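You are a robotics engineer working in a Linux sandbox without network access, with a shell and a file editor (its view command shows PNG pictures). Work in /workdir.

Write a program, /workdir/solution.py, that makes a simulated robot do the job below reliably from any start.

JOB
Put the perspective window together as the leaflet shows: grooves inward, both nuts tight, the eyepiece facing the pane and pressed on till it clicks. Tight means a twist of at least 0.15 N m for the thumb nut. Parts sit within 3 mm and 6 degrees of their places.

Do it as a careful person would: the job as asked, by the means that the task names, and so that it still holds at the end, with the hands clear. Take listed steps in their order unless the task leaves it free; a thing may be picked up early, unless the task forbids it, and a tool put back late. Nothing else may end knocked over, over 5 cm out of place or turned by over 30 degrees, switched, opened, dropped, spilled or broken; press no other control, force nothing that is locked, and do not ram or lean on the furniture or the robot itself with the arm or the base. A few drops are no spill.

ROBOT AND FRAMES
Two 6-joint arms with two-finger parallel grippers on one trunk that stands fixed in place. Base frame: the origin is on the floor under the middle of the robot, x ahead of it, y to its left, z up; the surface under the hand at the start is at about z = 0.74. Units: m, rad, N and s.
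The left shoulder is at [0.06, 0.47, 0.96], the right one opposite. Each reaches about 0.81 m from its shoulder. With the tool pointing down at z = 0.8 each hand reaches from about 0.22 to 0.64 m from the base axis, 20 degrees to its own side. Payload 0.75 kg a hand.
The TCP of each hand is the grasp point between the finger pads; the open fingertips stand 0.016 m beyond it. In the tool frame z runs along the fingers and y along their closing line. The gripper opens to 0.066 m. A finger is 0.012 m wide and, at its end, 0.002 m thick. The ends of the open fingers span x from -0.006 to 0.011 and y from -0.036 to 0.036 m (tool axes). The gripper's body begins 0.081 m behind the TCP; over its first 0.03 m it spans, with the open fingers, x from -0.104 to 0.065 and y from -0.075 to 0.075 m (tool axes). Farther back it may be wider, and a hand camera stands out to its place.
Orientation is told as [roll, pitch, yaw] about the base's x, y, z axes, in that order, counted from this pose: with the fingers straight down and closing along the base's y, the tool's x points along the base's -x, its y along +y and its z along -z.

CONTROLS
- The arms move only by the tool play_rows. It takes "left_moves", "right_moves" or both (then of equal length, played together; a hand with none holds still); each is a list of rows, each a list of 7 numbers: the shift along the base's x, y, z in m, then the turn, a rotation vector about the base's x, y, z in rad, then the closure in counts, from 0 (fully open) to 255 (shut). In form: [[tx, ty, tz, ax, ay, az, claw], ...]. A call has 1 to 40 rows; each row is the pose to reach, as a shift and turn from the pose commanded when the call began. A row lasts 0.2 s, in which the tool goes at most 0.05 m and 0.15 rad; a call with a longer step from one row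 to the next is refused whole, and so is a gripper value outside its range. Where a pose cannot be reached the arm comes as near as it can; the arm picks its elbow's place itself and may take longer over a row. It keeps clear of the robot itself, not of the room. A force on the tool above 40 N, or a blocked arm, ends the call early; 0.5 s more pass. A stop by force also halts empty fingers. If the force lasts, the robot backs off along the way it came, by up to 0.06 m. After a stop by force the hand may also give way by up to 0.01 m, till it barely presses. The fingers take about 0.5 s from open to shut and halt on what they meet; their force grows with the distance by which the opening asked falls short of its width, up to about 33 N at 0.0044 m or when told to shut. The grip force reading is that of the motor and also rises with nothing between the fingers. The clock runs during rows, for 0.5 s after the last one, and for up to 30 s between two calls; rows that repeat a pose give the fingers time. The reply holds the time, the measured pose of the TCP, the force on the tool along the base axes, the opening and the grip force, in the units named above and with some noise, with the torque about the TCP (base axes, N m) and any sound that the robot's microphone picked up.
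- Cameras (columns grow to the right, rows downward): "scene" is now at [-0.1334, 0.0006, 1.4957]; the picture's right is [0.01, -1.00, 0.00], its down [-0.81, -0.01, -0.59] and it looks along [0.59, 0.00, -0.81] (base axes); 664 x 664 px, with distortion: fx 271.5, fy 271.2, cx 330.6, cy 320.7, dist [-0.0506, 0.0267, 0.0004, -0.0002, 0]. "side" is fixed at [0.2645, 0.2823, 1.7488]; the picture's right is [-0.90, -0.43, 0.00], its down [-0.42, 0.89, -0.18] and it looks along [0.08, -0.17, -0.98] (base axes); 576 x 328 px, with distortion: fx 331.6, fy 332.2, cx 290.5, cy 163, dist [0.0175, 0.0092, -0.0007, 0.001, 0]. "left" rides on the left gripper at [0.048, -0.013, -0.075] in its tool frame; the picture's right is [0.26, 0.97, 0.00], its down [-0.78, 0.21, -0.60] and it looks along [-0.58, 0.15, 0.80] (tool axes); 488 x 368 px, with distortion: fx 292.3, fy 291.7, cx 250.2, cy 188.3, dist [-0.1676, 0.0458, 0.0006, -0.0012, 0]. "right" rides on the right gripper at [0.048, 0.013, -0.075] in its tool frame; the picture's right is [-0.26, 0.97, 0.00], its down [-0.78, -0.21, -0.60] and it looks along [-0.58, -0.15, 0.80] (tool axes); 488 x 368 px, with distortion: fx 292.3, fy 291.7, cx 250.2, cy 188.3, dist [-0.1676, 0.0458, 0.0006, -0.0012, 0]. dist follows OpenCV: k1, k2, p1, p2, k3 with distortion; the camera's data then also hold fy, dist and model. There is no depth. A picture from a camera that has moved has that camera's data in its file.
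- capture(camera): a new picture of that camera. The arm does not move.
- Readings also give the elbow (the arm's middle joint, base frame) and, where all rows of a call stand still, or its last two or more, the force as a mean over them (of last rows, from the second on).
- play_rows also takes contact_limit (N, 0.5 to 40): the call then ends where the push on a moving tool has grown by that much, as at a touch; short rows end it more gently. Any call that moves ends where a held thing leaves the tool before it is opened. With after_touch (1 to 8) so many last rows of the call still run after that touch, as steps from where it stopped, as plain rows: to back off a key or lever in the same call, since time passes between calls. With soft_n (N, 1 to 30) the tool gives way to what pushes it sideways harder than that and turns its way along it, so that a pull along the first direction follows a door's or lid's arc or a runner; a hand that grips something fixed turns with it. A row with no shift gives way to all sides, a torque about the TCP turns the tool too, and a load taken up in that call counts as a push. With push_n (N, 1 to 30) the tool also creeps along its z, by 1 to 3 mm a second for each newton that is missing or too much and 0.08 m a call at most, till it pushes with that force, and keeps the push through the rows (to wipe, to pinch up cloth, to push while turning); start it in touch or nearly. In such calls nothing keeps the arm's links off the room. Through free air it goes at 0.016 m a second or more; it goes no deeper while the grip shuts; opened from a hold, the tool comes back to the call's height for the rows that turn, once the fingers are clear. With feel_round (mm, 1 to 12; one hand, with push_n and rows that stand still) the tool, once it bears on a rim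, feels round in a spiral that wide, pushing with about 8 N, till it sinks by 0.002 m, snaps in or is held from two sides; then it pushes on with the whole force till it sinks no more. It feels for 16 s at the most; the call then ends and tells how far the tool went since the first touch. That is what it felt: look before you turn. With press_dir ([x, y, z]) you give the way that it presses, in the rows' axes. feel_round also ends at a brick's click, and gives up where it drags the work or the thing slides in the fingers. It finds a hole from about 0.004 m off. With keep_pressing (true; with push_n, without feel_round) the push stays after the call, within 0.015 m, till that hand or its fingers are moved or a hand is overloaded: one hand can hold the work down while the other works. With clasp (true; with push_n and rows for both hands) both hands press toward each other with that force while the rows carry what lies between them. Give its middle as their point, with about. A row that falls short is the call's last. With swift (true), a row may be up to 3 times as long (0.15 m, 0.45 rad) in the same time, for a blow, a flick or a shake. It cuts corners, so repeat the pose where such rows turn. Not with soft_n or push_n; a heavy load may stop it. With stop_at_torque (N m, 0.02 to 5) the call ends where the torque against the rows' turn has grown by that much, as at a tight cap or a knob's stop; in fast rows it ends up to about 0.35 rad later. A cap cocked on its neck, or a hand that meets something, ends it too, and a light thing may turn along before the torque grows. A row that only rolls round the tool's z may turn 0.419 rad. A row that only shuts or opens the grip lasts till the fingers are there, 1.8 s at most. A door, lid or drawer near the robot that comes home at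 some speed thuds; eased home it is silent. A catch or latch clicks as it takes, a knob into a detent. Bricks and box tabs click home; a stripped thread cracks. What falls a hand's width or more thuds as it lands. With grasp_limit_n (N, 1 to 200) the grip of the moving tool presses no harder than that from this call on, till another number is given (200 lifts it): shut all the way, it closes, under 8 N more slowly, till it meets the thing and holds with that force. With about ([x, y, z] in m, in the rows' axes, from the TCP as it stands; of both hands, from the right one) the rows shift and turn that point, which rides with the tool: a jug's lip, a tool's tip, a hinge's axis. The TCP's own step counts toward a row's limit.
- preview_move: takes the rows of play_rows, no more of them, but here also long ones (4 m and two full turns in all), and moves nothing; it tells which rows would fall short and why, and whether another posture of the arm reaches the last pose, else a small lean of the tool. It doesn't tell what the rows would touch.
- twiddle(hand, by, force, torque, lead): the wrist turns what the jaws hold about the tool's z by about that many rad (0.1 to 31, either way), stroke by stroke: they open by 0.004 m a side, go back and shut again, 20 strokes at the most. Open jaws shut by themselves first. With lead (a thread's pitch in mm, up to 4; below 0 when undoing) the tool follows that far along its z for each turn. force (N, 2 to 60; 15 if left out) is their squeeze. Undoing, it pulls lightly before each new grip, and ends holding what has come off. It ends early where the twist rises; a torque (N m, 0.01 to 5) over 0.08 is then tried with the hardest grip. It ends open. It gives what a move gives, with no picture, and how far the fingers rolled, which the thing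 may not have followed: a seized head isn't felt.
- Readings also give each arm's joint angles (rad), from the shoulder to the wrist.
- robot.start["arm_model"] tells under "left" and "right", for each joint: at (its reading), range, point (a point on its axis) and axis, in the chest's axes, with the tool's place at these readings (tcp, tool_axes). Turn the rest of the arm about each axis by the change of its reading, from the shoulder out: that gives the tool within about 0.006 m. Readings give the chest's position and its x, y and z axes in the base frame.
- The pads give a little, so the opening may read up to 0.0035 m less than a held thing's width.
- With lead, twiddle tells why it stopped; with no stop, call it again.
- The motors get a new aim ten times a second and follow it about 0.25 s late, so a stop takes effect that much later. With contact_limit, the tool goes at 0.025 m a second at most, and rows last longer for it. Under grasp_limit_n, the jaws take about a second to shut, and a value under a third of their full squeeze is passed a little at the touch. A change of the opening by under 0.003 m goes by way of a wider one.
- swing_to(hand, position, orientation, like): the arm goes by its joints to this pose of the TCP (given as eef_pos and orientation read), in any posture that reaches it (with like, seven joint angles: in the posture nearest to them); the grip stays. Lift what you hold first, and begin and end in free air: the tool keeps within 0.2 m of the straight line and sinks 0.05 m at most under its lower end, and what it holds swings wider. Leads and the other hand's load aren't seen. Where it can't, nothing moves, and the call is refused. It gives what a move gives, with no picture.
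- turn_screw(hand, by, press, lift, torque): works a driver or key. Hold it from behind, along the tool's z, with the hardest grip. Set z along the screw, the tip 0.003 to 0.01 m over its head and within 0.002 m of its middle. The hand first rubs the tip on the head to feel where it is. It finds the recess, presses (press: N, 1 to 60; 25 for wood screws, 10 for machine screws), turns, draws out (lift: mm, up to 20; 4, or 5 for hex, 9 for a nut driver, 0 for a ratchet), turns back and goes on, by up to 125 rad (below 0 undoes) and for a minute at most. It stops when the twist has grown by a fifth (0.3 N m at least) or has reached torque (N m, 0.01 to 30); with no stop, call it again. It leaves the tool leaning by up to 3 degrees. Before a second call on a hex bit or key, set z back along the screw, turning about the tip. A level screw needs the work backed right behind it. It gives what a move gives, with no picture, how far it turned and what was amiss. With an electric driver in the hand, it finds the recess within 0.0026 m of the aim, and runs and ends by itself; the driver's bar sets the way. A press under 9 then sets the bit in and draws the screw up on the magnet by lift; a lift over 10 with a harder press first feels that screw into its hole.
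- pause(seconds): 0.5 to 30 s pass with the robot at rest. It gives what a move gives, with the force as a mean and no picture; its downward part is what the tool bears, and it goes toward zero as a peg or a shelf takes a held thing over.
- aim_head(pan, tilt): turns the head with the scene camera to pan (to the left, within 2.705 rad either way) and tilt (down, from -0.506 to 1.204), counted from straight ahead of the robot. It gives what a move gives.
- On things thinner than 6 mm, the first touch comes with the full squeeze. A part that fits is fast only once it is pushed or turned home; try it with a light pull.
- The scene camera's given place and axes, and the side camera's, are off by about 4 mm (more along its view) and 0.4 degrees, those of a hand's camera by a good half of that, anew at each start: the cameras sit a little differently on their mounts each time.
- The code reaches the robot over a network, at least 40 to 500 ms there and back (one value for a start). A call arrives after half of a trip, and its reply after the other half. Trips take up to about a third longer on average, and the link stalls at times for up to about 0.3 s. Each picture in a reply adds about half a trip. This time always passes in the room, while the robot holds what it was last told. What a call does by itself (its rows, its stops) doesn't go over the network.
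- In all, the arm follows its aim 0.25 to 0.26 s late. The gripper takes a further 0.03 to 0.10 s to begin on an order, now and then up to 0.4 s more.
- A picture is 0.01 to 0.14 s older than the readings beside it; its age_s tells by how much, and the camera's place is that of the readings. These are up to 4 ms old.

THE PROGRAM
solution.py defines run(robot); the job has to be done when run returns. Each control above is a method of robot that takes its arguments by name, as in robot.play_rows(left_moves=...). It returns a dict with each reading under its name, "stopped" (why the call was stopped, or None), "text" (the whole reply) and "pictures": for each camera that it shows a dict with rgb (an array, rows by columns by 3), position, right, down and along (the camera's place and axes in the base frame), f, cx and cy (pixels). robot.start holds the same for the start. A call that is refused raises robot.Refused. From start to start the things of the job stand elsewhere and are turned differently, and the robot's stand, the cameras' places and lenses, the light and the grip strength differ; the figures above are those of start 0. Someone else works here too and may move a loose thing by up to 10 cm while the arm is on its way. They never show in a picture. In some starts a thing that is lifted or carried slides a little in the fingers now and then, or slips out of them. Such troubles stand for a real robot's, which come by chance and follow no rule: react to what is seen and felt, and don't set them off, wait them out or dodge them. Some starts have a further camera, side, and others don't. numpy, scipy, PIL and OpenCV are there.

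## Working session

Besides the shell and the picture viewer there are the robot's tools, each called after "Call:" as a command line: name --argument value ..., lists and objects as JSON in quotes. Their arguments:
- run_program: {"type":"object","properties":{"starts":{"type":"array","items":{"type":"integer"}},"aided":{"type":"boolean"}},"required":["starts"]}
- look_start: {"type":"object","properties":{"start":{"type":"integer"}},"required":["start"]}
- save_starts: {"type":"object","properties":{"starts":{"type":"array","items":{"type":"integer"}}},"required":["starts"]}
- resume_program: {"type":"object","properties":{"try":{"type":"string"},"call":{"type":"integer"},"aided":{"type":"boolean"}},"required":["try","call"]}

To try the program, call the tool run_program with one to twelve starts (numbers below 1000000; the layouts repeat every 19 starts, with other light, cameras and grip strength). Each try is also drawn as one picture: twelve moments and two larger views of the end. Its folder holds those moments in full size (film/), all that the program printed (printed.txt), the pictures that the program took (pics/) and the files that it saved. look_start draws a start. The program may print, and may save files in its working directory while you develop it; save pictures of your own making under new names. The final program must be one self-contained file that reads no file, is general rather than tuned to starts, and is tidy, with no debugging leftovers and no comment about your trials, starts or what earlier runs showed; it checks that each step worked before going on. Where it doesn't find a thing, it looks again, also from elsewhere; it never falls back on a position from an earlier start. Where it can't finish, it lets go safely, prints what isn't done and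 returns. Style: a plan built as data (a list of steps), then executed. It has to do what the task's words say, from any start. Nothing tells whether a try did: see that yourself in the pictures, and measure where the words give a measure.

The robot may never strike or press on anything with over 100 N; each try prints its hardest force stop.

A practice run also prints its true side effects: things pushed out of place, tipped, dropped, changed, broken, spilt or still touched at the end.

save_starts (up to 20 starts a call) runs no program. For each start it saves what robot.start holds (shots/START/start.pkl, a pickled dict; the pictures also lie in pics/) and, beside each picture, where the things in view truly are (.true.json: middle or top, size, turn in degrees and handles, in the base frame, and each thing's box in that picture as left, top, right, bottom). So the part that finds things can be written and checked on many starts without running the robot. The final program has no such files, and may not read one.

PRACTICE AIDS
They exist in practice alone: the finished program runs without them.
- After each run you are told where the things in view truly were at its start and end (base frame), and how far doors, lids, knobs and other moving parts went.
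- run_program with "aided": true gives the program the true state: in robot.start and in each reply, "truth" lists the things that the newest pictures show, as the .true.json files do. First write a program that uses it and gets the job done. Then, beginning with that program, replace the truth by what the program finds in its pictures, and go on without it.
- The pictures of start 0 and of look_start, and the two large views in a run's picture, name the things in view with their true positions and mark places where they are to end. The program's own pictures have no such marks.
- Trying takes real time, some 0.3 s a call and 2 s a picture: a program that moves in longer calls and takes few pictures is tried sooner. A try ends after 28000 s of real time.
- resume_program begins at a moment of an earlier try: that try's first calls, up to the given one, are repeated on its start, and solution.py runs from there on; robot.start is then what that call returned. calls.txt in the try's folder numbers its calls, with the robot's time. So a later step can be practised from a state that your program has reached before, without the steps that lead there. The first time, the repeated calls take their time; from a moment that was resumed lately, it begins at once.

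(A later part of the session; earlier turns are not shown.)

```bash
cd /workdir; cat src/01*.py src/02*.py src/03*.py src/04*.py
```

```text
"""Puts the perspective window together.

Every picture is matched against edge models of the parts. One Kalman filter holds the
poses of the parts together with each arm's joint offsets and camera mount, so the hands
are steered by where they truly are and not by where they are read.
"""
import itertools

import cv2
import numpy as np
from scipy.spatial import ConvexHull
from scipy.spatial.distance import cdist
from scipy.spatial.transform import Rotation

TABLE = 0.74
SIDES = ('left', 'right')
UP = np.array([0.0, 0.0, 1.0])
FINGERS_DOWN = np.diag([-1.0, 1.0, -1.0])


class Trouble(Exception):
    """A step did not work out."""


# ---------------------------------------------------------------- poses

def rot(vector):
    return cv2.Rodrigues(np.array(vector, float))[0]


def rotvec(matrix):
    return Rotation.from_matrix(matrix[:3, :3]).as_rotvec()


def pose(place=(0, 0, 0), axes=None):
    m = np.eye(4)
    m[:3, 3] = place
    if axes is not None:
        m[:3, :3] = axes
    return m


def flat(x, y, z, yaw=0.0):
    return pose((x, y, z), rot((0, 0, yaw)))


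def inv(m):
    return pose(-m[:3, :3].T @ m[:3, 3], m[:3, :3].T)


def apply(m, points):
    return np.asarray(points) @ m[:3, :3].T + m[:3, 3]


def nudge(six):
    return pose(six[:3], rot(six[3:]))


def between(a, b):
    """Shift and turn that lead from pose a to pose b, in the axes of a."""
    m = inv(a) @ b
    return np.r_[m[:3, 3], rotvec(m)]


def blend(a, b, share):
    return a @ nudge(between(a, b) * share)


def raised(m, height):
    return pose((0, 0, height)) @ m


def adjoint(m):
    axes, out = m[:3, :3], np.zeros((6, 6))
    out[:3, :3] = out[3:, 3:] = axes
    out[:3, 3:] = np.cross(m[:3, 3], axes.T).T
    return out


def yaw_of(m):
    return np.arctan2(m[1, 0], m[0, 0])


def wrap(angle, period=2 * np.pi):
    return (angle + period / 2) % period - period / 2


def norm(v):
    return np.linalg.norm(v, axis=-1)


def tool_axes(yaw, lean=0.0):
    """Fingers down, leaning by `lean` toward the direction `yaw` and closing across it."""
    return rot((0, 0, yaw)) @ rot((0, -lean, 0)) @ FINGERS_DOWN


# ---------------------------------------------------------------- the arms' build

UPPER_ARM, FOREARM, HAND = 0.30585, 0.3000, 0.19975
CRANK = 0.1985
SHOULDER = {'left': np.array([0.06, 0.47, 0.96]), 'right': np.array([0.06, -0.47, 0.96])}
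LENS = {'left': (0.048, -0.013, -0.075), 'right': (0.048, 0.013, -0.075)}
JOINT_LOW = np.array([-2.2, -1.5, 0.42, -2.6, 0.25, -2.95])
JOINT_HIGH = np.array([2.2, 1.15, 2.85, 2.6, 2.12, 2.95])
FLANGE = np.array([[0.0, 0, 1], [0, 1, 0], [-1, 0, 0]])
OPEN = 0.066


def spin(axis, angle):
    i, j = (axis + 1) % 3, (axis + 2) % 3
    m = np.zeros(np.shape(angle) + (3, 3))
    m[..., axis, axis] = 1
    m[..., i, i] = m[..., j, j] = np.cos(angle)
    m[..., j, i] = np.sin(angle)
    m[..., i, j] = -np.sin(angle)
    return m


def chain(side, q):
    """Elbow, wrist, tool pose and the six joint axes; q may be a stack of postures."""
    q = np.asarray(q)
    waist = spin(2, q[..., 0])
    upper = waist @ spin(1, q[..., 1] + CRANK - np.pi / 2)
    fore = upper @ spin(1, q[..., 2] - CRANK)
    rolled = fore @ spin(0, q[..., 3])
    bent = rolled @ spin(1, q[..., 4])
    elbow = SHOULDER[side] + upper[..., 0] * UPPER_ARM
    wrist = elbow + fore[..., 0] * FOREARM
    tool = np.zeros(q.shape[:-1] + (4, 4))
    tool[..., :3, :3] = bent @ spin(0, q[..., 5]) @ FLANGE
    tool[..., :3, 3] = wrist + bent[..., 0] * HAND
    tool[..., 3, 3] = 1
    axes = (waist[..., 2], waist[..., 1], waist[..., 1], fore[..., 0], rolled[..., 1], bent[..., 0])
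    return elbow, wrist, tool, axes


def forward(side, q):
    return chain(side, q)[2]


def joint_twists(side, q):
    elbow, wrist, _, axes = chain(side, q)
    points = (SHOULDER[side], SHOULDER[side], elbow, wrist, wrist, wrist)
    return np.vstack([np.cross(points, axes).T, np.transpose(axes)])


def solve(side, tool):
    """The elbow-up posture for a tool pose, or for a stack of them."""
    w = tool[..., :3, 3] - tool[..., :3, 2] * HAND - SHOULDER[side]
    cos = (np.sum(w * w, -1) - UPPER_ARM ** 2 - FOREARM ** 2) / (2 * UPPER_ARM * FOREARM)
    bend = np.arccos(np.clip(cos, -1, 1))
    waist = np.arctan2(w[..., 1], w[..., 0])
    rise = (np.arctan2(w[..., 2], norm(w[..., :2]))
            + np.arctan2(FOREARM * np.sin(bend), UPPER_ARM + FOREARM * np.cos(bend)))
    m = spin(1, rise - bend) @ spin(2, -waist) @ tool[..., :3, :3]
    roll = np.arctan2(m[..., 1, 2], -m[..., 2, 2])
    pitch = np.arccos(np.clip(m[..., 0, 2], -1, 1))
    m = spin(1, -pitch) @ spin(0, -roll) @ m
    return np.stack([waist, np.pi / 2 - rise - CRANK, bend + CRANK, roll, pitch,
                     np.arctan2(m[..., 2, 1], m[..., 1, 1])], -1)


def slack(q):
    """How far a posture is from the nearest joint limit; negative when out of reach."""
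    return np.minimum(q - JOINT_LOW, JOINT_HIGH - q).min(-1)


# ---------------------------------------------------------------- shapes

class Shape:
    """A thing in its own frame: points on its edges, and the convex solids that it is made of.

    An edge point is a row of place, direction and the way to its darker side (zero if unknown).
    """

    def __init__(self, step=0.003):
        self.step, self.marks = step, np.zeros((0, 9))
        self.solids, self.rods, self.bars, self.boxes = [], [], [], []

    def mark(self, points, tangents, darker=0.0):
        self.marks = np.vstack([self.marks, np.hstack(np.broadcast_arrays(points, tangents, darker))])
        return self

    def line(self, a, b, step=None, darker=0.0):
        a, b = np.array(a, float), np.array(b, float)
        count = max(3, int(norm(b - a) / (step or self.step)))
        return self.mark(np.linspace(a, b, count + 2)[1:-1], (b - a) / norm(b - a), darker)

    def loop(self, corners, step=None, dark=0):
        """Corners counter-clockwise from above; dark is 1 if the inside is darker, -1 if lighter."""
        for a, b in zip(np.roll(corners, 1, 0), corners):
            self.line(a, b, step, dark * np.cross(UP, b - a) / norm(b - a))
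        return self

    def rect(self, x, y, z, step=None, dark=0):
        return self.loop([(x[0], y[0], z), (x[1], y[0], z), (x[1], y[1], z), (x[0], y[1], z)], step, dark)

    def block(self, x, y, z):
        low, high = np.transpose([x, y, z])
        self.solids.append((np.vstack([np.eye(3), -np.eye(3)]), np.r_[high, -low]))
        self.boxes.append((low, high))
        return self

    def box(self, x, y, z, step=None):
        self.rect(x, y, z[0], step).rect(x, y, z[1], step)
        for a in x:
            for b in y:
                self.line((a, b, z[0]), (a, b, z[1]), step)
        return self.block(x, y, z)

    def ring(self, centre, radius, axis=2, count=20, dark=0):
        spokes = self.spokes(axis, count)
        return self.mark(centre + radius * spokes, np.cross(np.eye(3)[axis], spokes), -dark * spokes)

    def bar(self, a, b, half):
        """A thin dark bar from a to b, of which only the outline shows."""
        self.bars.append((np.array(a, float), np.array(b, float), np.array(half)))
        return self

    @staticmethod
    def spokes(axis, count):
        angle = (np.arange(count) + 0.5) * 2 * np.pi / count
        return np.roll(np.c_[np.cos(angle), np.sin(angle), 0 * angle], axis + 1, 1)

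    def rod(self, foot, radius, length, axis=2, count=20, rims=(0, 1)):
        foot, along = np.array(foot, float), np.eye(3)[axis]
        for end in rims:
            self.ring(foot + along * length * end, radius, axis, count)
        planes = np.vstack([self.spokes(axis, 16), along, -along])
        self.solids.append((planes, planes @ foot + np.r_[np.full(16, radius * 0.985), length, 0]))
        self.boxes.append((foot - radius * (1 - along), foot + radius * (1 - along) + along * length))
        self.rods.append((foot, along, radius, length))
        return self

    def hull(self, corners):
        planes = np.unique(ConvexHull(corners).equations.round(7), axis=0)
        self.solids.append((planes[:, :3], -planes[:, 3]))
        return self

    def edges(self, eye):
        """All edge points, with the outlines of rods and bars as seen from eye."""
        seen = Shape(0.0015)
        for foot, along, radius, length in self.rods:
            out = eye - foot - along * ((eye - foot) @ along)
            far = norm(out)
            if far > 1.5 * radius:
                across = np.cross(along, out / far) * np.sqrt(1 - (radius / far) ** 2)
                for sign in (1, -1):
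                    start = foot + radius * (out * radius / far ** 2 + sign * across)
                    seen.line(start, start + along * length)
        for a, b, half in self.bars:
            across = np.cross(b - a, eye - a)
            for side in (across / norm(across), -across / norm(across)):
                seen.line(a + np.sign(side) * half, b + np.sign(side) * half, 0.0035, -side)
        return np.vstack([self.marks, seen.marks])

    def hides(self, points, eye, grow=-0.0002):
        hidden = np.zeros(len(points), bool)
        for planes, limits in self.solids:
            rate = (eye - points) @ planes.T
            rate[abs(rate) < 1e-12] = 1e-12
            share = (limits + grow - points @ planes.T) / rate
            hidden |= np.where(rate < 0, share, 0).max(1).clip(0) < np.where(rate > 0, share, 1).min(1).clip(None, 1)
        return hidden

    def distance(self, points):
        """Distance from points to the boxes round the solids; negative inside."""
        low, high = np.transpose(self.boxes, (1, 0, 2))
        over = np.maximum(low - points[..., None, :], points[..., None, :] - high)
        return (norm(over.clip(0)) + over.max(-1).clip(None, 0)).min(-1)

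    def skin(self, step=0.012):
        """Points along the edges of the boxes round the solids."""
        wire = Shape(step)
        for low, high in self.boxes:
            wire.box(*zip(low, high)).mark(np.array(list(itertools.product(*zip(low, high)))), 0.0)
        return wire.marks[:, :3]


def span(half, middle=0.0):
    return middle - half, middle + half


BASE_TOP, MORTISE_X, MORTISE_Y, SIGHT_Y = 0.022, 0.076, 0.048, -0.052
TENON, UPRIGHT_TOP, STUD_TOP, STUD_X = 0.014, 0.134, 0.155, -0.003
PANE_HEIGHT, RAIL_THICK, NUT_HEIGHT, POST_TOP, PIN_TOP = 0.119, 0.010, 0.014, 0.048, 0.058


def base_shape():
    s = Shape().box(span(0.105), span(0.078), (0, BASE_TOP))
    s.rect(span(0.008), span(0.040), BASE_TOP + 0.0002, dark=-1)
    s.rect(span(0.00525), span(0.00525, SIGHT_Y), BASE_TOP, 0.0015, 1)
    for x in span(MORTISE_X):
        s.rect(span(0.00675, x), span(0.00675, MORTISE_Y), BASE_TOP, 0.0015, 1)
    return s


def upright_shape():
    """The groove is in the face toward +x."""
    s = Shape().block(span(0.01), span(0.01), (TENON, UPRIGHT_TOP)).box(span(0.0065), span(0.0065), (0, TENON), 0.002)
    s.rect(span(0.01), span(0.01), TENON, 0.002)
    top = ((0.01, 0.004), (0.01, 0.01), (-0.01, 0.01), (-0.01, -0.01), (0.01, -0.01), (0.01, -0.004), (0.003, -0.004), (0.003, 0.004))
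    s.loop([(x, y, UPRIGHT_TOP) for x, y in top], 0.0015)
    for sign in (1, -1):
        s.line((0.01, sign * 0.0023, TENON), (0.01, sign * 0.0023, UPRIGHT_TOP - 0.008), darker=(0, -sign, 0))
        for x in span(0.01):
            s.line((x, sign * 0.01, TENON), (x, sign * 0.01, UPRIGHT_TOP))
    return s.rod((STUD_X, 0, UPRIGHT_TOP), 0.0029, STUD_TOP - UPRIGHT_TOP, count=10, rims=(1,))


def pane_shape():
    s = Shape(0.006).box(span(0.0725), span(0.002), (0, PANE_HEIGHT))
    s.solids.clear()
    for k in range(-3, 4):
        s.bar((0.02 * k, 0, 0.001), (0.02 * k, 0, PANE_HEIGHT - 0.001), (0.0006, 0.0021, 0))
    for z in PANE_HEIGHT / 2 + 0.02 * np.arange(-2, 3):
        s.bar((-0.07, 0, z), (0.07, 0, z), (0, 0.0021, 0.0006))
    return s


def rail_shape():
    s = Shape().box(span(0.092), span(0.01), (0, RAIL_THICK), 0.0025)
    for x in span(MORTISE_X - STUD_X):
        s.ring((x, 0, RAIL_THICK), 0.00375, count=14, dark=1)
    return s


def rest_shape():
    s = Shape().box(span(0.07), span(0.022), (0, 0.004))
    for x in span(0.05):
        s.box(span(0.005, x), span(0.022), (0.004, 0.014))
    return s


def post_shape():
    s = Shape(0.0015).box(span(0.008), span(0.008), (TENON, POST_TOP)).box(span(0.005), span(0.005), (0, TENON))
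    return s.rod((0, 0, POST_TOP), 0.004, 0.009, count=16)


def eyepiece_shape():
    """The disc faces along y."""
    return Shape().rod((0, 0, 0), 0.009, 0.013, count=30).rod((0, -0.003, 0.026), 0.014, 0.006, axis=1, count=44)


def nut_shape():
    s = Shape().rod((0, 0, 0.003), 0.0125, NUT_HEIGHT - 0.003, count=44).block(span(0.006), span(0.006), (0, 0.003))
    return s.ring((0, 0, NUT_HEIGHT), 0.003, count=14, dark=1)


SHAPES = {'base': base_shape(), 'upright': upright_shape(), 'pane': pane_shape(), 'rail': rail_shape(),
          'nut': nut_shape(), 'post': post_shape(), 'eyepiece': eyepiece_shape(), 'rail rest': rest_shape(),
          'upright holder': Shape().box(span(0.08), span(0.04), (0, 0.022)).rect(span(0.00675, 0.055), span(0.00675), 0.022, 0.0015, 1),
          'pane holder': Shape().box(span(0.085), span(0.04), (0, 0.026))}


def finger_shape(sign):
    s = Shape()
    for sections in ((((-0.0055, 0.0075), (0, 0.003), 0.0165), ((-0.021, 0.02), (0.003, 0.024), -0.036)),
                     (((-0.02, 0.023), (0.004, 0.028), -0.034), ((-0.024, 0.027), (0.007, 0.031), -0.043),
                      ((-0.024, 0.021), (0.003, 0.031), -0.072))):
        s.hull([(x, sign * y, z) for xs, ys, z in sections for x in xs for y in ys])
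    return s


FINGERS = {sign: finger_shape(sign) for sign in (1, -1)}
PALM = (Shape().block(span(0.024), span(0.079), (-0.098, -0.072)).block((-0.11, -0.02), span(0.032), (-0.14, -0.088))
        .block(span(0.03), span(0.03), (-0.23, -0.098)).block((0.02, 0.06), span(0.026), (-0.096, -0.074)))


def hand_shapes(width, whole):
    """What of a hand can cover things in a picture, with poses in the tool's frame."""
    return [(shape, pose((0, sign * width / 2, 0))) for sign, shape in FINGERS.items()] + [(PALM, np.eye(4))] * whole


def hand_balls(width):
    """Balls that fill a hand: rows of centre and radius in the tool's frame."""
    balls = [(x, y, -0.085, 0.017) for x in span(0.012) for y in np.linspace(-0.066, 0.066, 7)]
    balls += [(0.048, y, -0.085, 0.015) for y in span(0.013)] + [(-0.082, y, -0.11, 0.028) for y in span(0.012)]
    balls += [(-0.045, 0, -0.122, 0.03), (0, 0, -0.122, 0.032), (0, 0, -0.16, 0.036)]
    for z, half, thick in ((0.0145, 0.0045, 0.003), (0.007, 0.006, 0.006), (-0.002, 0.008, 0.009), (-0.014, 0.01, 0.014),
                           (-0.028, 0.013, 0.022), (-0.043, 0.014, 0.03), (-0.06, 0.011, 0.03)):
        balls += [(x, y, z, thick / 2) for x in span(half, 0.001) for y in span((width + thick) / 2)]
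    return np.array(balls)
```

```bash
cd /workdir; cat src/05*.py src/06*.py
```

```text
# ---------------------------------------------------------------- pictures

class View:
    """One picture with its lens; `m` is always a thing's pose in the camera's frame."""

    def __init__(self, camera, picture):
        self.camera, self.rgb = camera, np.asarray(picture['rgb'])
        self.focal = np.array([picture['f'], picture.get('fy', picture['f'])])
        self.centre = np.array([picture['cx'], picture['cy']])
        self.dist = np.array(picture.get('dist', np.zeros(5)), float)
        axes = np.array([picture[k] for k in ('right', 'down', 'along')], float).T
        self.given = pose(picture['position'], Rotation.from_matrix(axes).as_matrix())
        self.size = np.array(self.rgb.shape[1::-1])
        mix = np.array([[0.33, 0.34, 0.33], [1.1, -1.1, 0], [0.3, 0.3, -0.6]], np.float32)
        tones = cv2.GaussianBlur(self.rgb.astype(np.float32) @ mix.T, (0, 0), 0.7)
        self.slopes = cv2.Scharr(tones, -1, 1, 0) / 32, cv2.Scharr(tones, -1, 0, 1) / 32

    def pixels(self, points):
        xy = points[..., :2] / np.maximum(points[..., 2:], 1e-3)
        r2 = np.minimum(np.sum(xy * xy, -1, keepdims=True), 4)
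        k1, k2, p1, p2 = self.dist[:4]
        skew = np.array([p2, p1])
        return (xy * (1 + k1 * r2 + k2 * r2 ** 2 + 2 * (xy @ skew)[..., None]) + r2 * skew) * self.focal + self.centre

    def rays(self, pixels):
        matrix = np.array([[self.focal[0], 0, self.centre[0]], [0, self.focal[1], self.centre[1]], [0, 0, 1]])
        xy = cv2.undistortPointsIter(np.array(pixels, float).reshape(-1, 1, 2), matrix, self.dist,
                                     None, None, (3, 30, 1e-8))[:, 0]
        return np.c_[xy, np.ones(len(xy))]

    def shows(self, points, blockers=()):
        """Which points, in the camera's frame, lie in the picture and are not covered."""
        uv = self.pixels(points)
        ok = (points[:, 2] > 0.02) & (uv > 3).all(1) & (uv < self.size - 4).all(1)
        for shape, m, grow in blockers:
            back = inv(m)
            ok[ok] = ~shape.hides(apply(back, points[ok]), back[:3, 3], grow)
        return ok

    def outline(self, shape, m, blockers):
        """The edge points in sight; for each its normal in the picture, and 1 or -1 if that points to the dark."""
        marks = shape.edges(inv(m)[:3, 3])
        marks = marks[self.shows(apply(m, marks[:, :3]), [(shape, m, -0.0002), *blockers])]
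        points = marks[:, :3]
        uv = self.pixels(apply(m, points))
        run, darker = (self.pixels(apply(m, points + way * 1e-4)) - uv for way in (marks[:, 3:6], marks[:, 6:]))
        normals = run[:, ::-1] * [-1, 1] / (norm(run)[:, None] + 1e-12)
        return points, np.c_[normals, np.sign(np.sum(normals * darker, 1))]

    def rates(self, m, points):
        """How the points move in the picture per unit of shift and turn of their thing."""
        uv = self.pixels(apply(m, points))
        return uv, np.stack([self.pixels(apply(m @ nudge(e), points)) - uv for e in np.eye(6) * 1e-5], -1) / 1e-5

    def contrast(self, uv, normals):
        """Strength of an edge across each normal, at several pixels for each."""
        gx, gy = (cv2.remap(g, uv.astype(np.float32), None, cv2.INTER_LINEAR) for g in self.slopes)
        nx, ny, dark = normals.astype(np.float32).T[:, :, None, None]
        across = gx * nx + gy * ny
        return np.maximum(norm(across) - 0.7 * norm(gy * nx - gx * ny), 0) * ((across * dark)[..., 0] <= 0)

    def nearest_edges(self, uv, normals, reach):
        steps = np.arange(-int(2 * reach) - 2, int(2 * reach) + 3) * 0.5
        g = self.contrast(uv[:, None] + steps[:, None] * normals[:, None, :2], normals)
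        inner = g[:, 1:-1]
        strength = np.where((inner >= g[:, :-2]) & (inner > g[:, 2:]), inner ** 2 / (inner ** 2 + 16), 0)
        i, j = np.arange(len(g)), (strength * np.exp(-(steps[1:-1] / reach) ** 2)).argmax(1)
        a, b, c = g[i, j], g[i, j + 1], g[i, j + 2]
        return steps[j + 1] + 0.25 * np.clip((a - c) / np.minimum(a - 2 * b + c, -1e-6), -1, 1), strength[i, j]

    def refine(self, shape, m, expected, trust, blockers, reaches):
        """Draws the model onto the nearest edges. Gives the pose, its information and the share that fits."""
        for reach in reaches:
            points, normals = self.outline(shape, m, blockers)
            if len(points) < 12:
                return None
            uv, rates = self.rates(m, points)
            jac = np.einsum('ni,nij->nj', normals[:, :2], rates)
            offset, strength = self.nearest_edges(uv, normals, reach)
            prior, step = between(expected, m), np.zeros(6)
            for _ in range(3):
                weight = strength / (1 + ((offset - jac @ step) / (0.35 * reach)) ** 2) ** 2
                weight *= 1 / (0.25 + weight.sum() / 250)
                info = jac.T @ (jac * weight[:, None])
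                step = np.linalg.solve(info + trust, jac.T @ (weight * offset) - trust @ prior)
            m = m @ nudge(step)
        miss = offset - jac @ step
        return {'pose': m, 'info': info, 'pull': jac.T @ (weight * miss), 'count': len(miss),
                'fit': float(np.mean(strength * (abs(miss) < 0.9)))}

    def locate(self, shape, expected, cov, blockers):
        """The best match of a shape among the poses that the covariance allows."""
        points, normals = self.outline(shape, expected, blockers)
        if len(points) < 12:
            return None
        trust = np.linalg.inv(cov)
        some = slice(None, None, 1 + len(points) // 160)
        uv, rates = self.rates(expected, points[some])
        root = np.linalg.cholesky(cov)
        _, spread, modes = np.linalg.svd((rates @ root).reshape(-1, 6) / np.sqrt(len(uv)), full_matrices=False)
        starts = [expected]
        if spread[0] > 1.0:
            modes = modes[spread > 0.6]
            rng = np.random.default_rng(0)
            draws = rng.normal(0, 1.25, (int(np.clip(np.prod(np.maximum(2.5 * spread, 1)) * 12, 60, 4000)), len(modes)))
            shifts = rates @ root @ modes.T

            def merit(draws):
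                g = self.contrast(uv[:, None] + (shifts @ draws.T).transpose(0, 2, 1), normals[some])
                return (g / (g + 5)).mean(0) - 0.004 * np.sum(draws ** 2, 1)

            for _ in range(2):
                best = draws[np.argsort(-merit(draws))[:30]]
                draws = np.repeat(best, 20, 0)
                draws = np.vstack([best, draws + rng.normal(0, 1, draws.shape) * 1.2 / spread[:len(modes)].clip(2)])
            picks = []
            for draw in draws[np.argsort(-merit(draws))[:150]]:
                if len(picks) < 3 and all(norm((draw - p) * spread[:len(modes)]) > 2.5 for p in picks):
                    picks.append(draw)
            starts = [expected @ nudge(root @ modes.T @ p) for p in picks]
        found = [self.refine(shape, m, expected, trust, blockers, (3, 2.5, 2, 1.5, 1.5)) for m in starts]
        found = [f for f in found if f]
        for f in found:
            off = between(expected, f['pose'])
            f['surprise'] = float(off @ trust @ off)
        return max(found, key=lambda f: f['fit'] - 0.004 * f['surprise'], default=None)


# ---------------------------------------------------------------- what is known

class Thing:
    """A part or fixture. It rides on its parent: None (the room), a hand's name or another thing."""

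    def __init__(self, name):
        self.name, self.kind = name, name.rstrip(' 12')
        self.shape = SHAPES[self.kind]
        self.parent, self.anchor, self.known = None, np.eye(4), False


class World:
    """Kalman filter over joint offsets, camera mounts and the poses of things."""

    def __init__(self, things):
        self.things = {name: Thing(name) for name in things}
        keys = ['left', 'right', 'left lens', 'right lens', 'scene lens', 'shake', *self.things]
        self.slot = {key: slice(6 * i, 6 * i + 6) for i, key in enumerate(keys)}
        self.x, self.cov = np.zeros(6 * len(keys)), np.zeros((6 * len(keys),) * 2)
        self.readings, self.widths, self.mounts = {}, {}, {}
        for side in SIDES:
            self.forget(side, (0.018, 0.012, 0.016, 0.035, 0.04, 0.045))
            self.forget(side + ' lens', (0.0018, 0.0018, 0.003, 0.004, 0.004, 0.004))
        self.forget('scene lens', (0.004, 0.004, 0.008, 0.007, 0.007, 0.007))

    def forget(self, key, sigma):
        s = self.slot[key]
        self.x[s] = self.cov[s, :] = self.cov[:, s] = 0
        self.loosen(key, sigma)

    def loosen(self, key, sigma):
        s = self.slot[key]
        self.cov[s, s] += np.diag(np.square(sigma))

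    def offsets(self, side):
        return self.x[self.slot[side]]

    def frame(self, key):
        """Pose of a hand or thing in the room, and its twist per unit of each unknown."""
        if key is None:
            return np.eye(4), np.zeros((6, len(self.x)))
        if key in SIDES:
            q = self.readings[key] + self.offsets(key)
            jac = np.zeros((6, len(self.x)))
            jac[:, self.slot[key]] = joint_twists(key, q)
            return forward(key, q), jac
        thing = self.things[key]
        return self.extend(*self.frame(thing.parent), thing.anchor, key)

    def extend(self, m, jac, anchor, key):
        m = m @ anchor @ nudge(self.x[self.slot[key]])
        jac[:, self.slot[key]] += adjoint(m)
        return m, jac

    def where(self, key):
        return self.frame(key)[0]

    def eye(self, view):
        if view.camera in SIDES:
            lens = self.extend(*self.frame(view.camera), self.mounts[view.camera], view.camera + ' lens')
        else:
            lens = self.extend(*self.frame(None), view.given, 'scene lens')
        return self.extend(*lens, np.eye(4), 'shake')

    def mount(self, side):
        return self.mounts[side] @ nudge(self.x[self.slot[side + ' lens']])

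    @staticmethod
    def relative(a, b):
        return inv(a[0]) @ b[0], adjoint(inv(b[0])) @ (b[1] - a[1])

    def doubt(self, a, b):
        """Standard deviations of b's pose relative to a, in b's axes."""
        jac = self.relative(self.frame(a), self.frame(b))[1]
        return np.sqrt(np.diag(jac @ self.cov @ jac.T))

    def put(self, name, parent, m, sigma):
        """Starts afresh with a thing at pose m on its parent."""
        thing = self.things[name]
        thing.parent, thing.anchor, thing.known = parent, m, True
        self.forget(name, sigma)

    def hand_over(self, name, parent):
        """The thing stays where it is but rides on another parent from now on."""
        m, jac = self.relative(self.frame(parent), self.frame(name))
        s, change = self.slot[name], np.eye(len(self.x))
        change[s] = jac
        self.cov = change @ self.cov @ change.T
        self.things[name].parent, self.things[name].anchor, self.x[s] = parent, m, 0

    def fuse(self, model, measured, info, pull=0.0):
        """Takes in a measured relative pose; model() gives the predicted one and its rates."""
        before = self.x.copy()
        for _ in range(3):
            m, jac = model()
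            gain = self.cov @ jac.T @ np.linalg.inv(np.eye(6) + info @ jac @ self.cov @ jac.T)
            self.x = before + gain @ (pull + info @ (between(m, measured) + jac @ (self.x - before)))
        self.cov = self.cov - gain @ info @ jac @ self.cov
        self.cov = (self.cov + self.cov.T) / 2

    def constrain(self, parent, name, m, sigma):
        """Takes in that a thing lies at m from its parent, as far as sigma says."""
        self.fuse(lambda: self.relative(self.frame(parent), self.frame(name)), m, np.diag(1 / np.square(sigma)))

    def blockers(self, view, but=None):
        back = inv(self.eye(view)[0])
        found = [(t.shape, back @ self.where(t.name), -0.0002) for t in self.things.values()
                 if t.known and t.name != but]
        for side in SIDES:
            tool = back @ self.where(side)
            found += [(shape, tool @ m, 0.001) for shape, m in hand_shapes(self.widths[side], side != view.camera)]
        return found

    def match(self, view, name):
        m, jac = self.relative(self.eye(view), self.frame(name))
        cov = jac @ self.cov @ jac.T + np.diag([1e-9] * 3 + [1e-7] * 3)
        return view.locate(self.things[name].shape, m, cov, self.blockers(view, name))

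    def accept(self, view, name, found):
        self.fuse(lambda: self.relative(self.eye(view), self.frame(name)), found['pose'], found['info'], found['pull'])

    def new_picture(self):
        self.forget('shake', (0.0002, 0.0002, 0.0003, 0.001, 0.001, 0.0007))

    # Room to move

    def carried(self, side):
        return [t for t in self.things.values() if t.known and t.parent == side]

    def body(self, side, postures, width, load=()):
        """Centres (posture, ball, xyz) and radii of the balls that fill an arm and its load."""
        elbow, wrist, tool, _ = chain(side, postures)
        balls = np.vstack([hand_balls(width)] + [np.c_[points, 0 * points[:, 0]] for points in load])
        hand = balls[:, :3] @ tool[:, :3, :3].transpose(0, 2, 1) + tool[:, None, :3, 3]
        fore = np.linspace(wrist, elbow, 7, axis=1)
        return np.hstack([hand, fore]), np.r_[balls[:, 3], np.full(7, 0.045)]

    def load(self, side):
        back = inv(self.where(side))
        return [apply(back @ self.where(t.name), t.shape.skin()) for t in self.carried(side)]

    def obstacles(self, ignore=()):
        return [(t.shape, self.where(t.name)) for t in self.things.values()
                if t.known and t.name not in ignore and t.parent not in SIDES]

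    def clearance(self, side, postures, width=None, load=None, obstacles=None, other=True):
        """For each posture, the least gap between the arm with its load and anything else."""
        width = self.widths[side] if width is None else width
        centres, radii = self.body(side, np.reshape(postures, (-1, 6)), width, self.load(side) if load is None else load)
        gaps = centres[..., 2] - TABLE
        low, high = centres.min((0, 1)), centres.max((0, 1))
        for shape, m in self.obstacles() if obstacles is None else obstacles:
            if norm(np.maximum(low - m[:3, 3], m[:3, 3] - high).clip(0)) < np.abs(shape.boxes).max() * 1.8 + 0.08:
                gaps = np.minimum(gaps, shape.distance(apply(inv(m), centres)))
        gaps = (gaps - radii).min(1)
        if other:
            mate = SIDES[1 - SIDES.index(side)]
            theirs, sizes = self.body(mate, [self.readings[mate] + self.offsets(mate)], self.widths[mate], self.load(mate))
            apart = cdist(centres.reshape(-1, 3), theirs[0]) - sizes
            gaps = np.minimum(gaps, (apart.min(1).reshape(len(centres), -1) - radii).min(1) - 0.02)
        return gaps
```

```bash
cd /workdir; cat src/07*.py src/08*.py; echo ------; cat dev/aid.py dev/off.py dev/x2.py dev/x1.py dev/mont.py
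```

```text
# ---------------------------------------------------------------- moving

STICTION = np.array([0.006, 0.016, 0.010, 0.004, 0.004, 0.004])
DITHER = (0, 1.3, -1.1, 0.9, -0.7, 0.5, -0.25, 0, 0)


class Arm:
    """Drives one arm to true poses, against the sag and friction of its joints."""

    def __init__(self, job, side):
        self.job, self.side, self.world = job, side, job.world
        self.claw, self.aim = 0, None

    @property
    def joints(self):
        return self.world.readings[self.side] + self.world.offsets(self.side)

    @property
    def tool(self):
        return self.world.where(self.side)

    @property
    def width(self):
        return self.world.widths[self.side]

    def sag(self, q):
        elbow, wrist, tool, _ = chain(self.side, q)
        levers = np.diff([SHOULDER[self.side], elbow, wrist, tool[:3, 3]], axis=0) @ [np.cos(q[0]), np.sin(q[0]), 0]
        return np.array([0, levers @ [0.055, 0.027, 0.015], levers @ [0, 0.036, 0.015], 0, levers[2] * 0.015, 0])

    def aim_for(self, q):
        return q - self.world.offsets(self.side) - self.sag(q)

    def play(self, aims, claw=None, **options):
        """Plays the aims as rows, one for each, or more where the step is too long for one."""
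        self.claw = self.claw if claw is None else claw
        postures, last = [], self.aim
        for aim in aims:
            tools = forward(self.side, np.linspace(last, aim, 9))
            shift, turn = norm(np.diff(tools[:, :3, 3], axis=0)), norm(np.diff(tools[:, :3, :3], axis=0).reshape(8, 9))
            count = int(8 * max(shift.max() / 0.044, turn.max() / np.sqrt(2) / 0.135)) + 1
            postures += list(np.linspace(last, aim, count + 1)[1:])
            last = aim
        for first in range(0, len(postures), 40):
            start, part = forward(self.side, self.aim), postures[first:first + 40]
            rows = [[*map(float, m[:3, 3] - start[:3, 3]), *map(float, rotvec(m[:3, :3] @ start[:3, :3].T)), self.claw]
                    for m in forward(self.side, part)]
            self.aim = part[-1]
            reply = self.job.call('play_rows', **{self.side + '_moves': rows}, **options)
            if reply['stopped'] or abs(self.aim_for(self.joints) - self.aim).max() > 0.15:
                self.aim = self.aim_for(self.joints)
                break
        return reply

    def straight(self, start, end, step=0.02):
        """Postures along a straight line of the tool."""
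        way = between(start, end)
        count = int(max(norm(way[:3]) / step, norm(way[3:]) / (4 * step))) + 1
        return solve(self.side, np.array([start @ nudge(way * k / count) for k in range(1, count + 1)]))

    def glide(self, target, step=0.02, claw=None, tail=(), **options):
        postures = self.straight(self.tool, target, step)
        if slack(postures).min() < -0.09:
            raise Trouble('a move is out of reach')
        aims = [self.aim_for(q) for q in postures]
        return self.play(aims + [aims[-1] + k * STICTION for k in tail], claw, **options)

    def settle(self, target, within=0.001, point=(0, 0, 0), tries=6):
        """Shakes the friction out of the joints, and corrects till the point of the tool is where it should be."""
        q = solve(self.side, target)
        for attempt in range(tries):
            self.glide(target, tail=DITHER)
            self.aim += (self.joints - q) * (0.9 if attempt == 0 else 0.5)
            miss = norm(apply(self.tool, point) - apply(target, point))
            if miss < within * (1 + attempt / tries):
                break
        return miss

    def lifted(self, q, height):
        """A posture with the tool higher up, drawn in toward the shoulder as far as reach asks."""
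        tool = raised(forward(self.side, q), height)
        inward = np.array([-np.cos(q[0]), -np.sin(q[0]), 0])
        options = solve(self.side, np.array([pose(inward * d) @ tool for d in np.arange(0, 0.2, 0.01)]))
        return options[np.argmax(slack(options) > 0)]

    def route(self, goal, width=None):
        """Postures that lead to the goal without touching anything, or None."""
        world, start = self.world, self.joints
        load, obstacles = world.load(self.side), world.obstacles()
        ends = forward(self.side, [start, goal])[:, :3, 3]
        room = world.clearance(self.side, [start, goal], width, load, obstacles)

        def free(a, b):
            postures = np.linspace(a, b, int(abs(a - b) @ [0.55, 0.55, 0.4, 0.25, 0.25, 0.1] / 0.02) + 2)
            away = cdist(forward(self.side, postures)[:, :3, 3], ends)
            need = np.minimum((room - 0.004 + 0.2 * away).min(1), 0.025)
            return slack(b) > -0.1 and (world.clearance(self.side, postures, width, load, obstacles) > need).all()

        if free(start, goal):
            return [goal]
        heights = (0.03, 0.06, 0.1, 0.15, 0.2)
        outs = [start] + [q for q in (self.lifted(start, h) for h in heights) if free(start, q)]
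        ins = [goal] + [q for q in (self.lifted(goal, h) for h in heights) if free(goal, q)]
        for i, j in sorted(itertools.product(range(len(outs)), range(len(ins))), key=sum)[1:]:
            if free(outs[i], ins[j]):
                return [outs[i], ins[j], goal]
        rng = np.random.default_rng(0)
        for _ in range(60):
            a, b = outs[rng.integers(len(outs))], ins[rng.integers(len(ins))]
            via = a + (b - a) * rng.random(6) + rng.normal((0, -0.45, 0.1, 0, 0, 0), (0.2, 0.3, 0.3, 0.1, 0.3, 0.3))
            via = via.clip(JOINT_LOW, JOINT_HIGH)
            if free(a, via) and free(via, b):
                return [a, via, b, goal]
        return None

    def travel(self, target, claw=None, tail=DITHER):
        goal = solve(self.side, target)
        width = None if claw is None else max(self.width, OPEN * (1 - claw / 255))
        route = self.route(goal, width) if slack(goal) > -0.05 else None
        if route is None:
            raise Trouble('no free way for the %s arm' % self.side)
        aims = [self.aim_for(q) for q in route]
        reply = self.play(aims + [aims[-1] + k * STICTION for k in tail], claw)
        if reply['stopped']:
            raise Trouble('the %s arm was stopped: %s' % (self.side, reply['stopped']))
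        if len(tail):
            self.aim += (self.joints - goal) * 0.8

    def grip(self, claw, **options):
        return self.play([self.aim] * 3, claw, **options)


THINGS = ('base', 'upright holder', 'pane holder', 'rail', 'rail rest', 'upright 1', 'upright 2', 'pane',
          'post', 'eyepiece', 'nut 1', 'nut 2')


class Job:
    def __init__(self, robot):
        self.robot, self.world = robot, World(THINGS)
        self.arms = {side: Arm(self, side) for side in SIDES}
        self.note(robot.start)
        self.lens_bias = {}
        for side, arm in self.arms.items():
            tool, given = forward(side, self.world.readings[side]), View(side, robot.start['pictures'][side]).given
            self.world.mounts[side] = pose(LENS[side], tool[:3, :3].T @ given[:3, :3])
            self.lens_bias[side] = given[:3, 3] - apply(tool, LENS[side])
            arm.aim = arm.aim_for(arm.joints)

    def note(self, reply):
        self.reply = reply
        for side in SIDES:
            axes = Rotation.from_euler('xyz', reply[side + '_orientation']).as_matrix() @ FINGERS_DOWN
            self.read(side, pose(reply[side + '_eef_pos'], axes))
            self.world.widths[side] = reply[side + '_width']

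    def read(self, side, tool):
        q = solve(side, tool)
        moved = abs(q - self.world.readings.get(side, q)).max()
        self.world.loosen(side, np.sqrt(moved) * np.array([4, 6, 8, 10, 10, 10]) * 1e-4)
        self.world.readings[side] = q

    def call(self, control, **arguments):
        reply = getattr(self.robot, control)(**arguments)
        self.note(reply)
        return reply

    def picture(self, camera):
        return self.take_in(camera, self.robot.capture(camera=camera)['pictures'][camera])

    def take_in(self, camera, picture):
        view = View(camera, picture)
        if camera in SIDES:
            self.read(camera, pose(-self.lens_bias[camera]) @ view.given @ inv(self.world.mounts[camera]))
        self.world.new_picture()
        return view

    def look(self, camera, view=None):
        """Takes a picture and follows every known thing in it. Gives the names of those that were recognised."""
        view, seen = view or self.picture(camera), {}
        for name, thing in self.world.things.items():
            found = self.world.match(view, name) if thing.known else None
            if found and found['fit'] > 0.45 and found['surprise'] < 30 and found['count'] > 25:
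                self.world.accept(view, name, found)
                seen[name] = found
        return seen


------
import pickle
np.set_printoptions(precision=1,suppress=True,linewidth=200)
TN={'window base':'base','grooved upright':'upright','grid pane':'pane','top rail':'rail','sight post':'post','thumb nut':'nut'}
def truths(lst):
    out={}; cnt={}
    for t in sorted(lst,key=lambda t:t['centre'][1]):
        k=TN.get(t['name'],t['name'])
        if k in('upright','nut'): cnt[k]=cnt.get(k,0)+1; k=f'{k} {cnt[k]}'
        out[k]=flat(*t['centre'][:2],t['foot_top_z'][0],np.radians(t['yaw']))
    return out
def lookpose(job,side,target,dist,axes,v=-0.15):
    m=job.world.mounts[side]; d=axes@m[:3,:3]@np.array([0,v,1.]); d/=norm(d)
    return pose(np.array(target)-d*dist-axes@m[:3,3],axes)
import copy
LOG=[]
_take=Job.take_in; _match=World.match; _call=Job.call
def take_in(self,camera,picture):
    v=_take(self,camera,picture)
    p=dict(picture); p['rgb']=cv2.imencode('.png',np.asarray(p['rgb']))[1]
    LOG.append(dict(cam=camera,pic=p,before=state(self.world),res={},t=self.reply['t'])); return v
def state(w): return dict(x=w.x.copy(),cov=w.cov.copy(),rd=dict(w.readings),wd=dict(w.widths),mounts=dict(w.mounts),th={n:(t.parent,t.anchor.copy(),t.known) for n,t in w.things.items()})
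def match(self,view,name):
    f=_match(self,view,name)
    if f and LOG: LOG[-1]['res'][name]=f
    return f
NCALL=[0]
def call(self,control,**kw):
    r=_call(self,control,**kw)
    if r['stopped'] or any(k in kw for k in('feel_round','push_n')) or control=='twiddle':
        print(f"   [{r['t']}] {control}",{k:v for k,v in kw.items() if 'moves' not in k and k!='press_dir'},'stopped:',r['stopped'],'|',' ; '.join(l for l in r['text'].split('\n') if not l.startswith(('left_','right_','chest','head','t:','left joints','right joints','stopped'))))
    return r
Job.take_in=take_in; World.match=match; Job.call=call
def savelog(): pickle.dump(LOG,open('log.pkl','wb'))
def show(seen): return ' '.join(f"{n}:{f['fit']:.2f}/{f['surprise']:.0f}" for n,f in seen.items())
def aided_init(job):
    tr=truths(job.robot.start['truth'])
    for n in job.world.things:
        if n in tr: job.world.put(n,None,tr[n],(.001,.001,.0001,.001,.001,.01))
    return tr
from solution import *
def draw(job,v,names,sc=2,extra=()):
    w=job.world; im=cv2.resize(v.rgb[...,::-1],None,fx=sc,fy=sc,interpolation=cv2.INTER_CUBIC).copy(); back=inv(w.eye(v)[0])
    items=[(w.things[n].shape,back@w.where(n),w.blockers(v,n)) for n in names if w.things[n].known]+list(extra)
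    for sh,m,bl in items:
        P,_=v.outline(sh,m,bl)
        for u in (v.pixels(apply(m,P))+.5)*sc-.5: cv2.circle(im,(int(round(u[0]*8)),int(round(u[1]*8))),5,(255,0,255),-1,cv2.LINE_AA,3)
    return im
def ortho(v,m,o,ex,ey,w,h,res,grid=0.01,gam=1):
    X,Y=np.meshgrid(np.arange(-w/2,w/2+1e-9,res),np.arange(h/2,-h/2-1e-9,-res))
    uv=v.pixels(apply(m,np.array(o)+X[...,None]*np.array(ex)+Y[...,None]*np.array(ey))).astype(np.float32)
    im=cv2.remap(v.rgb[...,::-1],uv,None,cv2.INTER_CUBIC); im=(255*(im/255.)**gam).astype(np.uint8)
    if grid:
        ox,oy=np.dot(o,ex),np.dot(o,ey)
        for a in np.arange(-30,31)*grid:
            for b in np.arange(-30,31)*grid:
                u=(int(round((a-ox+w/2)/res)),int(round((h/2-b+oy)/res))); cv2.circle(im,u,2 if abs(a)<1e-9 or abs(b)<1e-9 else 1,(255,255,0),-1)
    return im
def tile(ims,cols,out='/tmp/m.png'):
    H=max(i.shape[0] for i in ims);W=max(i.shape[1] for i in ims); rows=(len(ims)+cols-1)//cols
    M=np.zeros((H*rows,W*cols,3),np.uint8)
    for k,i in enumerate(ims): M[k//cols*H:k//cols*H+i.shape[0],k%cols*W:k%cols*W+i.shape[1]]=i
    cv2.imwrite(out,M)
def replay(st,names,verbose=True,only=None):
    pics,sag,tr,start=pickle.load(open(f'runs/011_start{st}/log.pkl','rb'))
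    class R: pass
    R.start=start; job=Job(R); w=job.world; out=[]
    for n in names: w.put(n,None,tr[n],(.0003,.0003,.00005,.0005,.0005,.005))
    for i,(tag,s,p,rd,wd) in enumerate(pics):
        for o in SIDES: job.read(o,forward(o,rd[o]))
        w.widths=wd; v=job.take_in(s,p); txt=''
        if tag=='pane' and 'pane holder' in names and pics[i-1][0]=='pane':
            w.loosen('pane holder',(.008,.008,0,0,0,.04))
        for n in names:
            f=w.match(v,n)
            if f:
                txt+=f" | {n} n{f['count']} {f['fit']:.2f} s{f['surprise']:.0f}"
                if f['fit']>0.5 and f['surprise']<40: w.accept(v,n,f)
        if verbose: print(i,tag,txt)
        out.append((v,w.eye(v)[0],{n:w.where(n) for n in list(names)+list(SIDES)},dict(wd)))
    return job,out,tr
def run(robot):
  try:
    job=Job(robot); w=job.world; tr=aided_init(job); L,R=job.arms['left'],job.arms['right']
    for s in SIDES: print(show(job.look(s,job.take_in(s,robot.start['pictures'][s]))))
    R.travel(pose((0.25,-0.5,1.05),tool_axes(0,0)))
    B=w.where('base'); az=np.arctan2(*(B[:3,3]-SHOULDER['left'])[1::-1])
    for dy in (-.8,.8,0):
        L.travel(lookpose(job,'left',B[:3,3],.26,tool_axes(az+dy,.35))); print(show(job.look('left')))
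    for depth,dx,dy,da in ((.004,-.02,.03,0),(.008,-.02,.0,.3),(.014,0,.0,-.3)):
        B=w.where('base'); g=pose(B[:3,3]+[0,0,.022],tool_axes(az,.45))@pose((0,0,-.016)); g=raised(g,.003)
        L.travel(raised(g,.02)); L.settle(raised(g,.005),.002)
        r=L.glide(raised(g,-depth),.003,tail=(0,0,0)); print('press',between(g,L.tool)*1000,r['left_force'])
        C=pose(B[:3,3]); g2=pose((dx,dy,0))@C@flat(0,0,0,da)@inv(C)@raised(g,-depth)
        aims=[L.aim_for(q) for q in L.straight(raised(g,-depth),g2,.006)]
        r=L.play(aims+aims[-1:]*2); print('dragged',between(g2,L.tool)*1000,r['left_force'])
        L.glide(raised(L.tool,.04))
        t=truths(robot.capture(camera='scene')['truth'])['base']; print('moved',(t[:3,3]-B[:3,3])*1000,np.degrees(yaw_of(t)-yaw_of(B)))
        w.put('base',None,t,(.001,.001,.0001,.001,.001,.01))
  finally: savelog()
def run(robot):
    job=Job(robot); w=job.world; tr=truths(robot.start['truth']); pics=[]; sag=[]
    for s,a in job.arms.items():
        a.aim=a.aim_for(a.joints); m=forward(s,a.aim)
        job.call('swing_to',hand=s,position=m[:3,3].tolist(),orientation=Rotation.from_matrix(m[:3,:3]@FINGERS_DOWN).as_euler('xyz').tolist())
    def go(s,m,via=True,claw=None):
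        a=job.arms[s]; q=solve(s,m)
        if slack(q)<0: print('unreachable',s,m[:3,3]*100,q); return False
        aim=a.aim_for(q); path=[]
        if via:
            for x in (a.tool,m):
                for hh in (1.02,0.99,0.96,0.93):
                    qq=solve(s,pose((0,0,max(0,hh-x[2,3])))@x)
                    if slack(qq)>0: break
                path.append(a.aim_for(qq))
        r=a.play(path+[aim]+[aim+k*STICTION*1.3 for k in (1,-.85,.7,-.55,.4,-.2,0,0)],claw)
        if r['stopped']: print(r['stopped'])
        sag.append((s,a.aim.copy(),w.readings[s].copy())); return True
    def snap(s,tag):
        p=robot.capture(camera=s)['pictures'][s]; job.take_in(s,p); pics.append((tag,s,p,dict(w.readings),dict(w.widths)))
    def look(s,name,z,d,dyaw,lean,via=False,v=-0.15):
        t=tr[name][:3,3]+[0,0,z]; az=np.arctan2(*(t-SHOULDER[s])[1::-1])
        if go(s,lookpose(job,s,t,d,tool_axes(az+dyaw,lean),v),via): snap(s,name)
    park={s:pose((0.25,SHOULDER[s][1]*1.1,1.05),tool_axes(0,0)) for s in SIDES}
    go('right',park['right'])
    for dy,le in ((-1,0),(0,0),(1,0),(0,.5)): look('left','base',0.02,.27,dy,le)
    for k,(dy,le,d) in enumerate(((0,0,.3),(0,0,.2),(.9,0,.2),(-.9,0,.2),(0,.3,.22),(.7,.4,.2))): look('left','upright 1',0.12,d,dy,le,k==0)
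    look('left','upright 1',0.14,.125,0,-.2)
    go('left',park['left'])
    for dy,le in ((-1,0),(0,0),(1,0),(0,.5)): look('right','base',0.02,.27,dy,le)
    for k,(dy,le,d,z) in enumerate(((0,0,.25,.08),(-.8,0,.2,.08),(-.8,.3,.2,.09),(.7,0,.2,.1),(.7,.4,.2,.1))): look('right','pane',z,d,dy,le,k==0)
    for k,(dy,le,d) in enumerate(((-.9,-.2,.22),(-.9,0,.2),(.3,0,.2))): look('right','rail',.01,d,dy,le,k==0)
    for n in ('post','eyepiece'):
      for k,(dy,le) in enumerate(((0,0),(.5,.5),(0,.55))): look('right',n,.03 if n=='post' else .02,.135,dy,le,k==0)
    go('right',pose((0.36,-0.12,1.02),tool_axes(1.0,0.0)))
    for c in (0,60,120,180,230,255):
        job.arms['right'].play([job.arms['right'].aim]*4,c); snap('right',f'claw {c}'); print(c,w.widths['right'])
    job.arms['right'].play([job.arms['right'].aim]*4,0)
    for yaw in (2.2,0.7,-0.9):
        go('right',pose((0.36,-0.10,1.02),tool_axes(yaw,0.0)),False)
        if go('left',lookpose(job,'left',(0.36,-0.10,1.07),0.27,tool_axes(-1.0,0.9)),False): snap('left','hand')
    pickle.dump((pics,sag,tr,robot.start),open('log.pkl','wb'))
import sys,cv2,numpy as np
# mont.py out cols scale rot files...
out=sys.argv[1]; cols=int(sys.argv[2]); sc=float(sys.argv[3]); rot=int(sys.argv[4])
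ims=[]
for f in sys.argv[5:]:
    im=cv2.imread(f)
    if rot: im=im[::-1,::-1].copy()
    im=cv2.resize(im,None,fx=sc,fy=sc,interpolation=cv2.INTER_CUBIC if sc>1 else cv2.INTER_AREA)
    cv2.putText(im,f.split('/')[-1][:-4],(3,14),0,0.5,(0,255,255),1); ims.append(im)
H=max(i.shape[0] for i in ims);W=max(i.shape[1] for i in ims)
rows=(len(ims)+cols-1)//cols
M=np.zeros((H*rows,W*cols,3),np.uint8)
for k,i in enumerate(ims): M[k//cols*H:k//cols*H+i.shape[0],k%cols*W:k%cols*W+i.shape[1]]=i
cv2.imwrite(out,M)
```

View /workdir/start0/pics/000_scene.png

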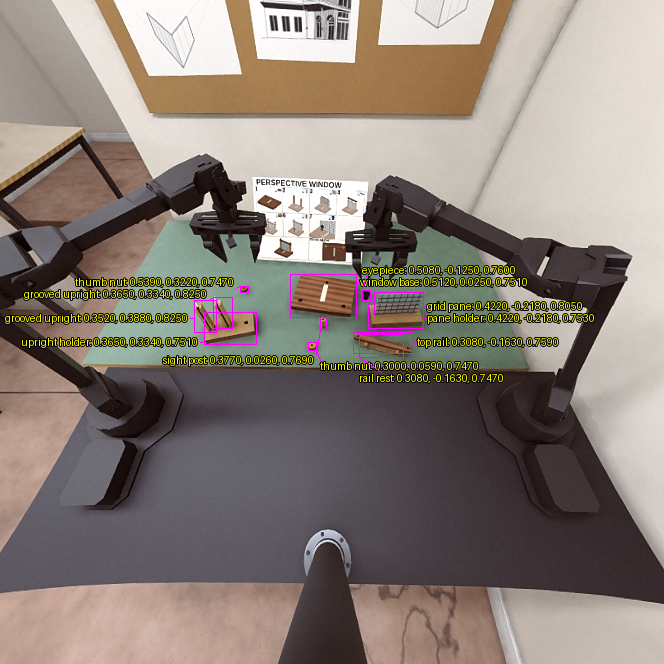

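```bash
cd /workdir; ls runs/012_start0 runs/012_start0/film runs/012_start0/pics; cat runs/012_start0/printed.txt; cat runs/012_start0/calls.txt
```

```text
runs/012_start0:
calls.txt
film
film.png
log.pkl
pics
printed.txt
solution.py

runs/012_start0/film:
00_0s.png
01_7s.png
02_20s.png
03_25s.png
04_32s.png
05_42s.png
06_48s.png
07_58s.png
08_58s.png
09_65s.png
10_74s.png
11_74s.png

runs/012_start0/pics:
000_left.json
000_left.png
000_right.json
000_right.png
000_scene.json
000_scene.png
000_side.json
000_side.png
005_left.json
005_left.png
008_left.json
008_left.png
011_left.json
011_left.png
020_scene.json
020_scene.png
030_scene.json
030_scene.png
038_scene.json
038_scene.png
base:0.88/1 upright holder:0.80/3 upright 1:0.77/1 upright 2:0.83/1 post:0.68/1 nut 2:0.96/0
base:0.77/5 pane holder:0.75/1 rail:0.71/2 rail rest:0.82/2 pane:0.59/2 post:0.83/8 eyepiece:0.82/1
base:0.84/2 pane holder:0.84/0 eyepiece:0.65/1 nut 1:0.79/1
base:0.76/9 pane holder:0.90/1 post:0.83/0 eyepiece:0.62/1
base:0.78/9 post:0.76/0 eyepiece:0.73/3
press [ -4.7   1.2  -2.1  -1.8 -16.8   0.8] [-6.4, 5.9, 4.1]
dragged [-10.9  -3.6  -3.2  -0.2 -32.7  -3.1] [9.4, -8.6, 0.8]
moved [-2.8  2.6  0.1] -0.6064033332768406
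press [ -4.4  -0.3  -1.7  -0.1 -16.8   3.8] [-9.1, 9.4, 4.5]
dragged [-14.9   4.3  -5.7   4.1 -30.8  -2. ] [9.5, -6.0, 2.2]
moved [62. 72.  0.] -7.999999999999998
press [ -6.4  -1.2  -0.3  -1.7 -24.    0.4] [-11.8, 8.3, 9.4]
dragged [-15.8  -1.8 -11.9 -16.  -35.1   0.4] [-10.2, 5.0, 7.6]
moved [0. 0. 0.] 0.0
1 6.6 s play_rows
2 12.1 s play_rows
3 12.4 s capture
4 19.6 s play_rows
5 20.0 s capture
6 24.7 s play_rows
7 25.1 s capture
8 29.1 s play_rows
9 32.0 s play_rows
10 34.9 s play_rows
11 37.2 s play_rows
12 39.9 s play_rows
13 41.2 s play_rows
14 41.6 s capture
15 44.7 s play_rows
16 47.5 s play_rows
17 50.4 s play_rows
18 52.7 s play_rows
19 56.6 s play_rows
20 58.1 s play_rows
21 58.5 s capture
22 62.4 s play_rows
23 65.3 s play_rows
24 68.2 s play_rows
25 72.1 s play_rows
26 73.6 s play_rows
27 74.0 s capture
```

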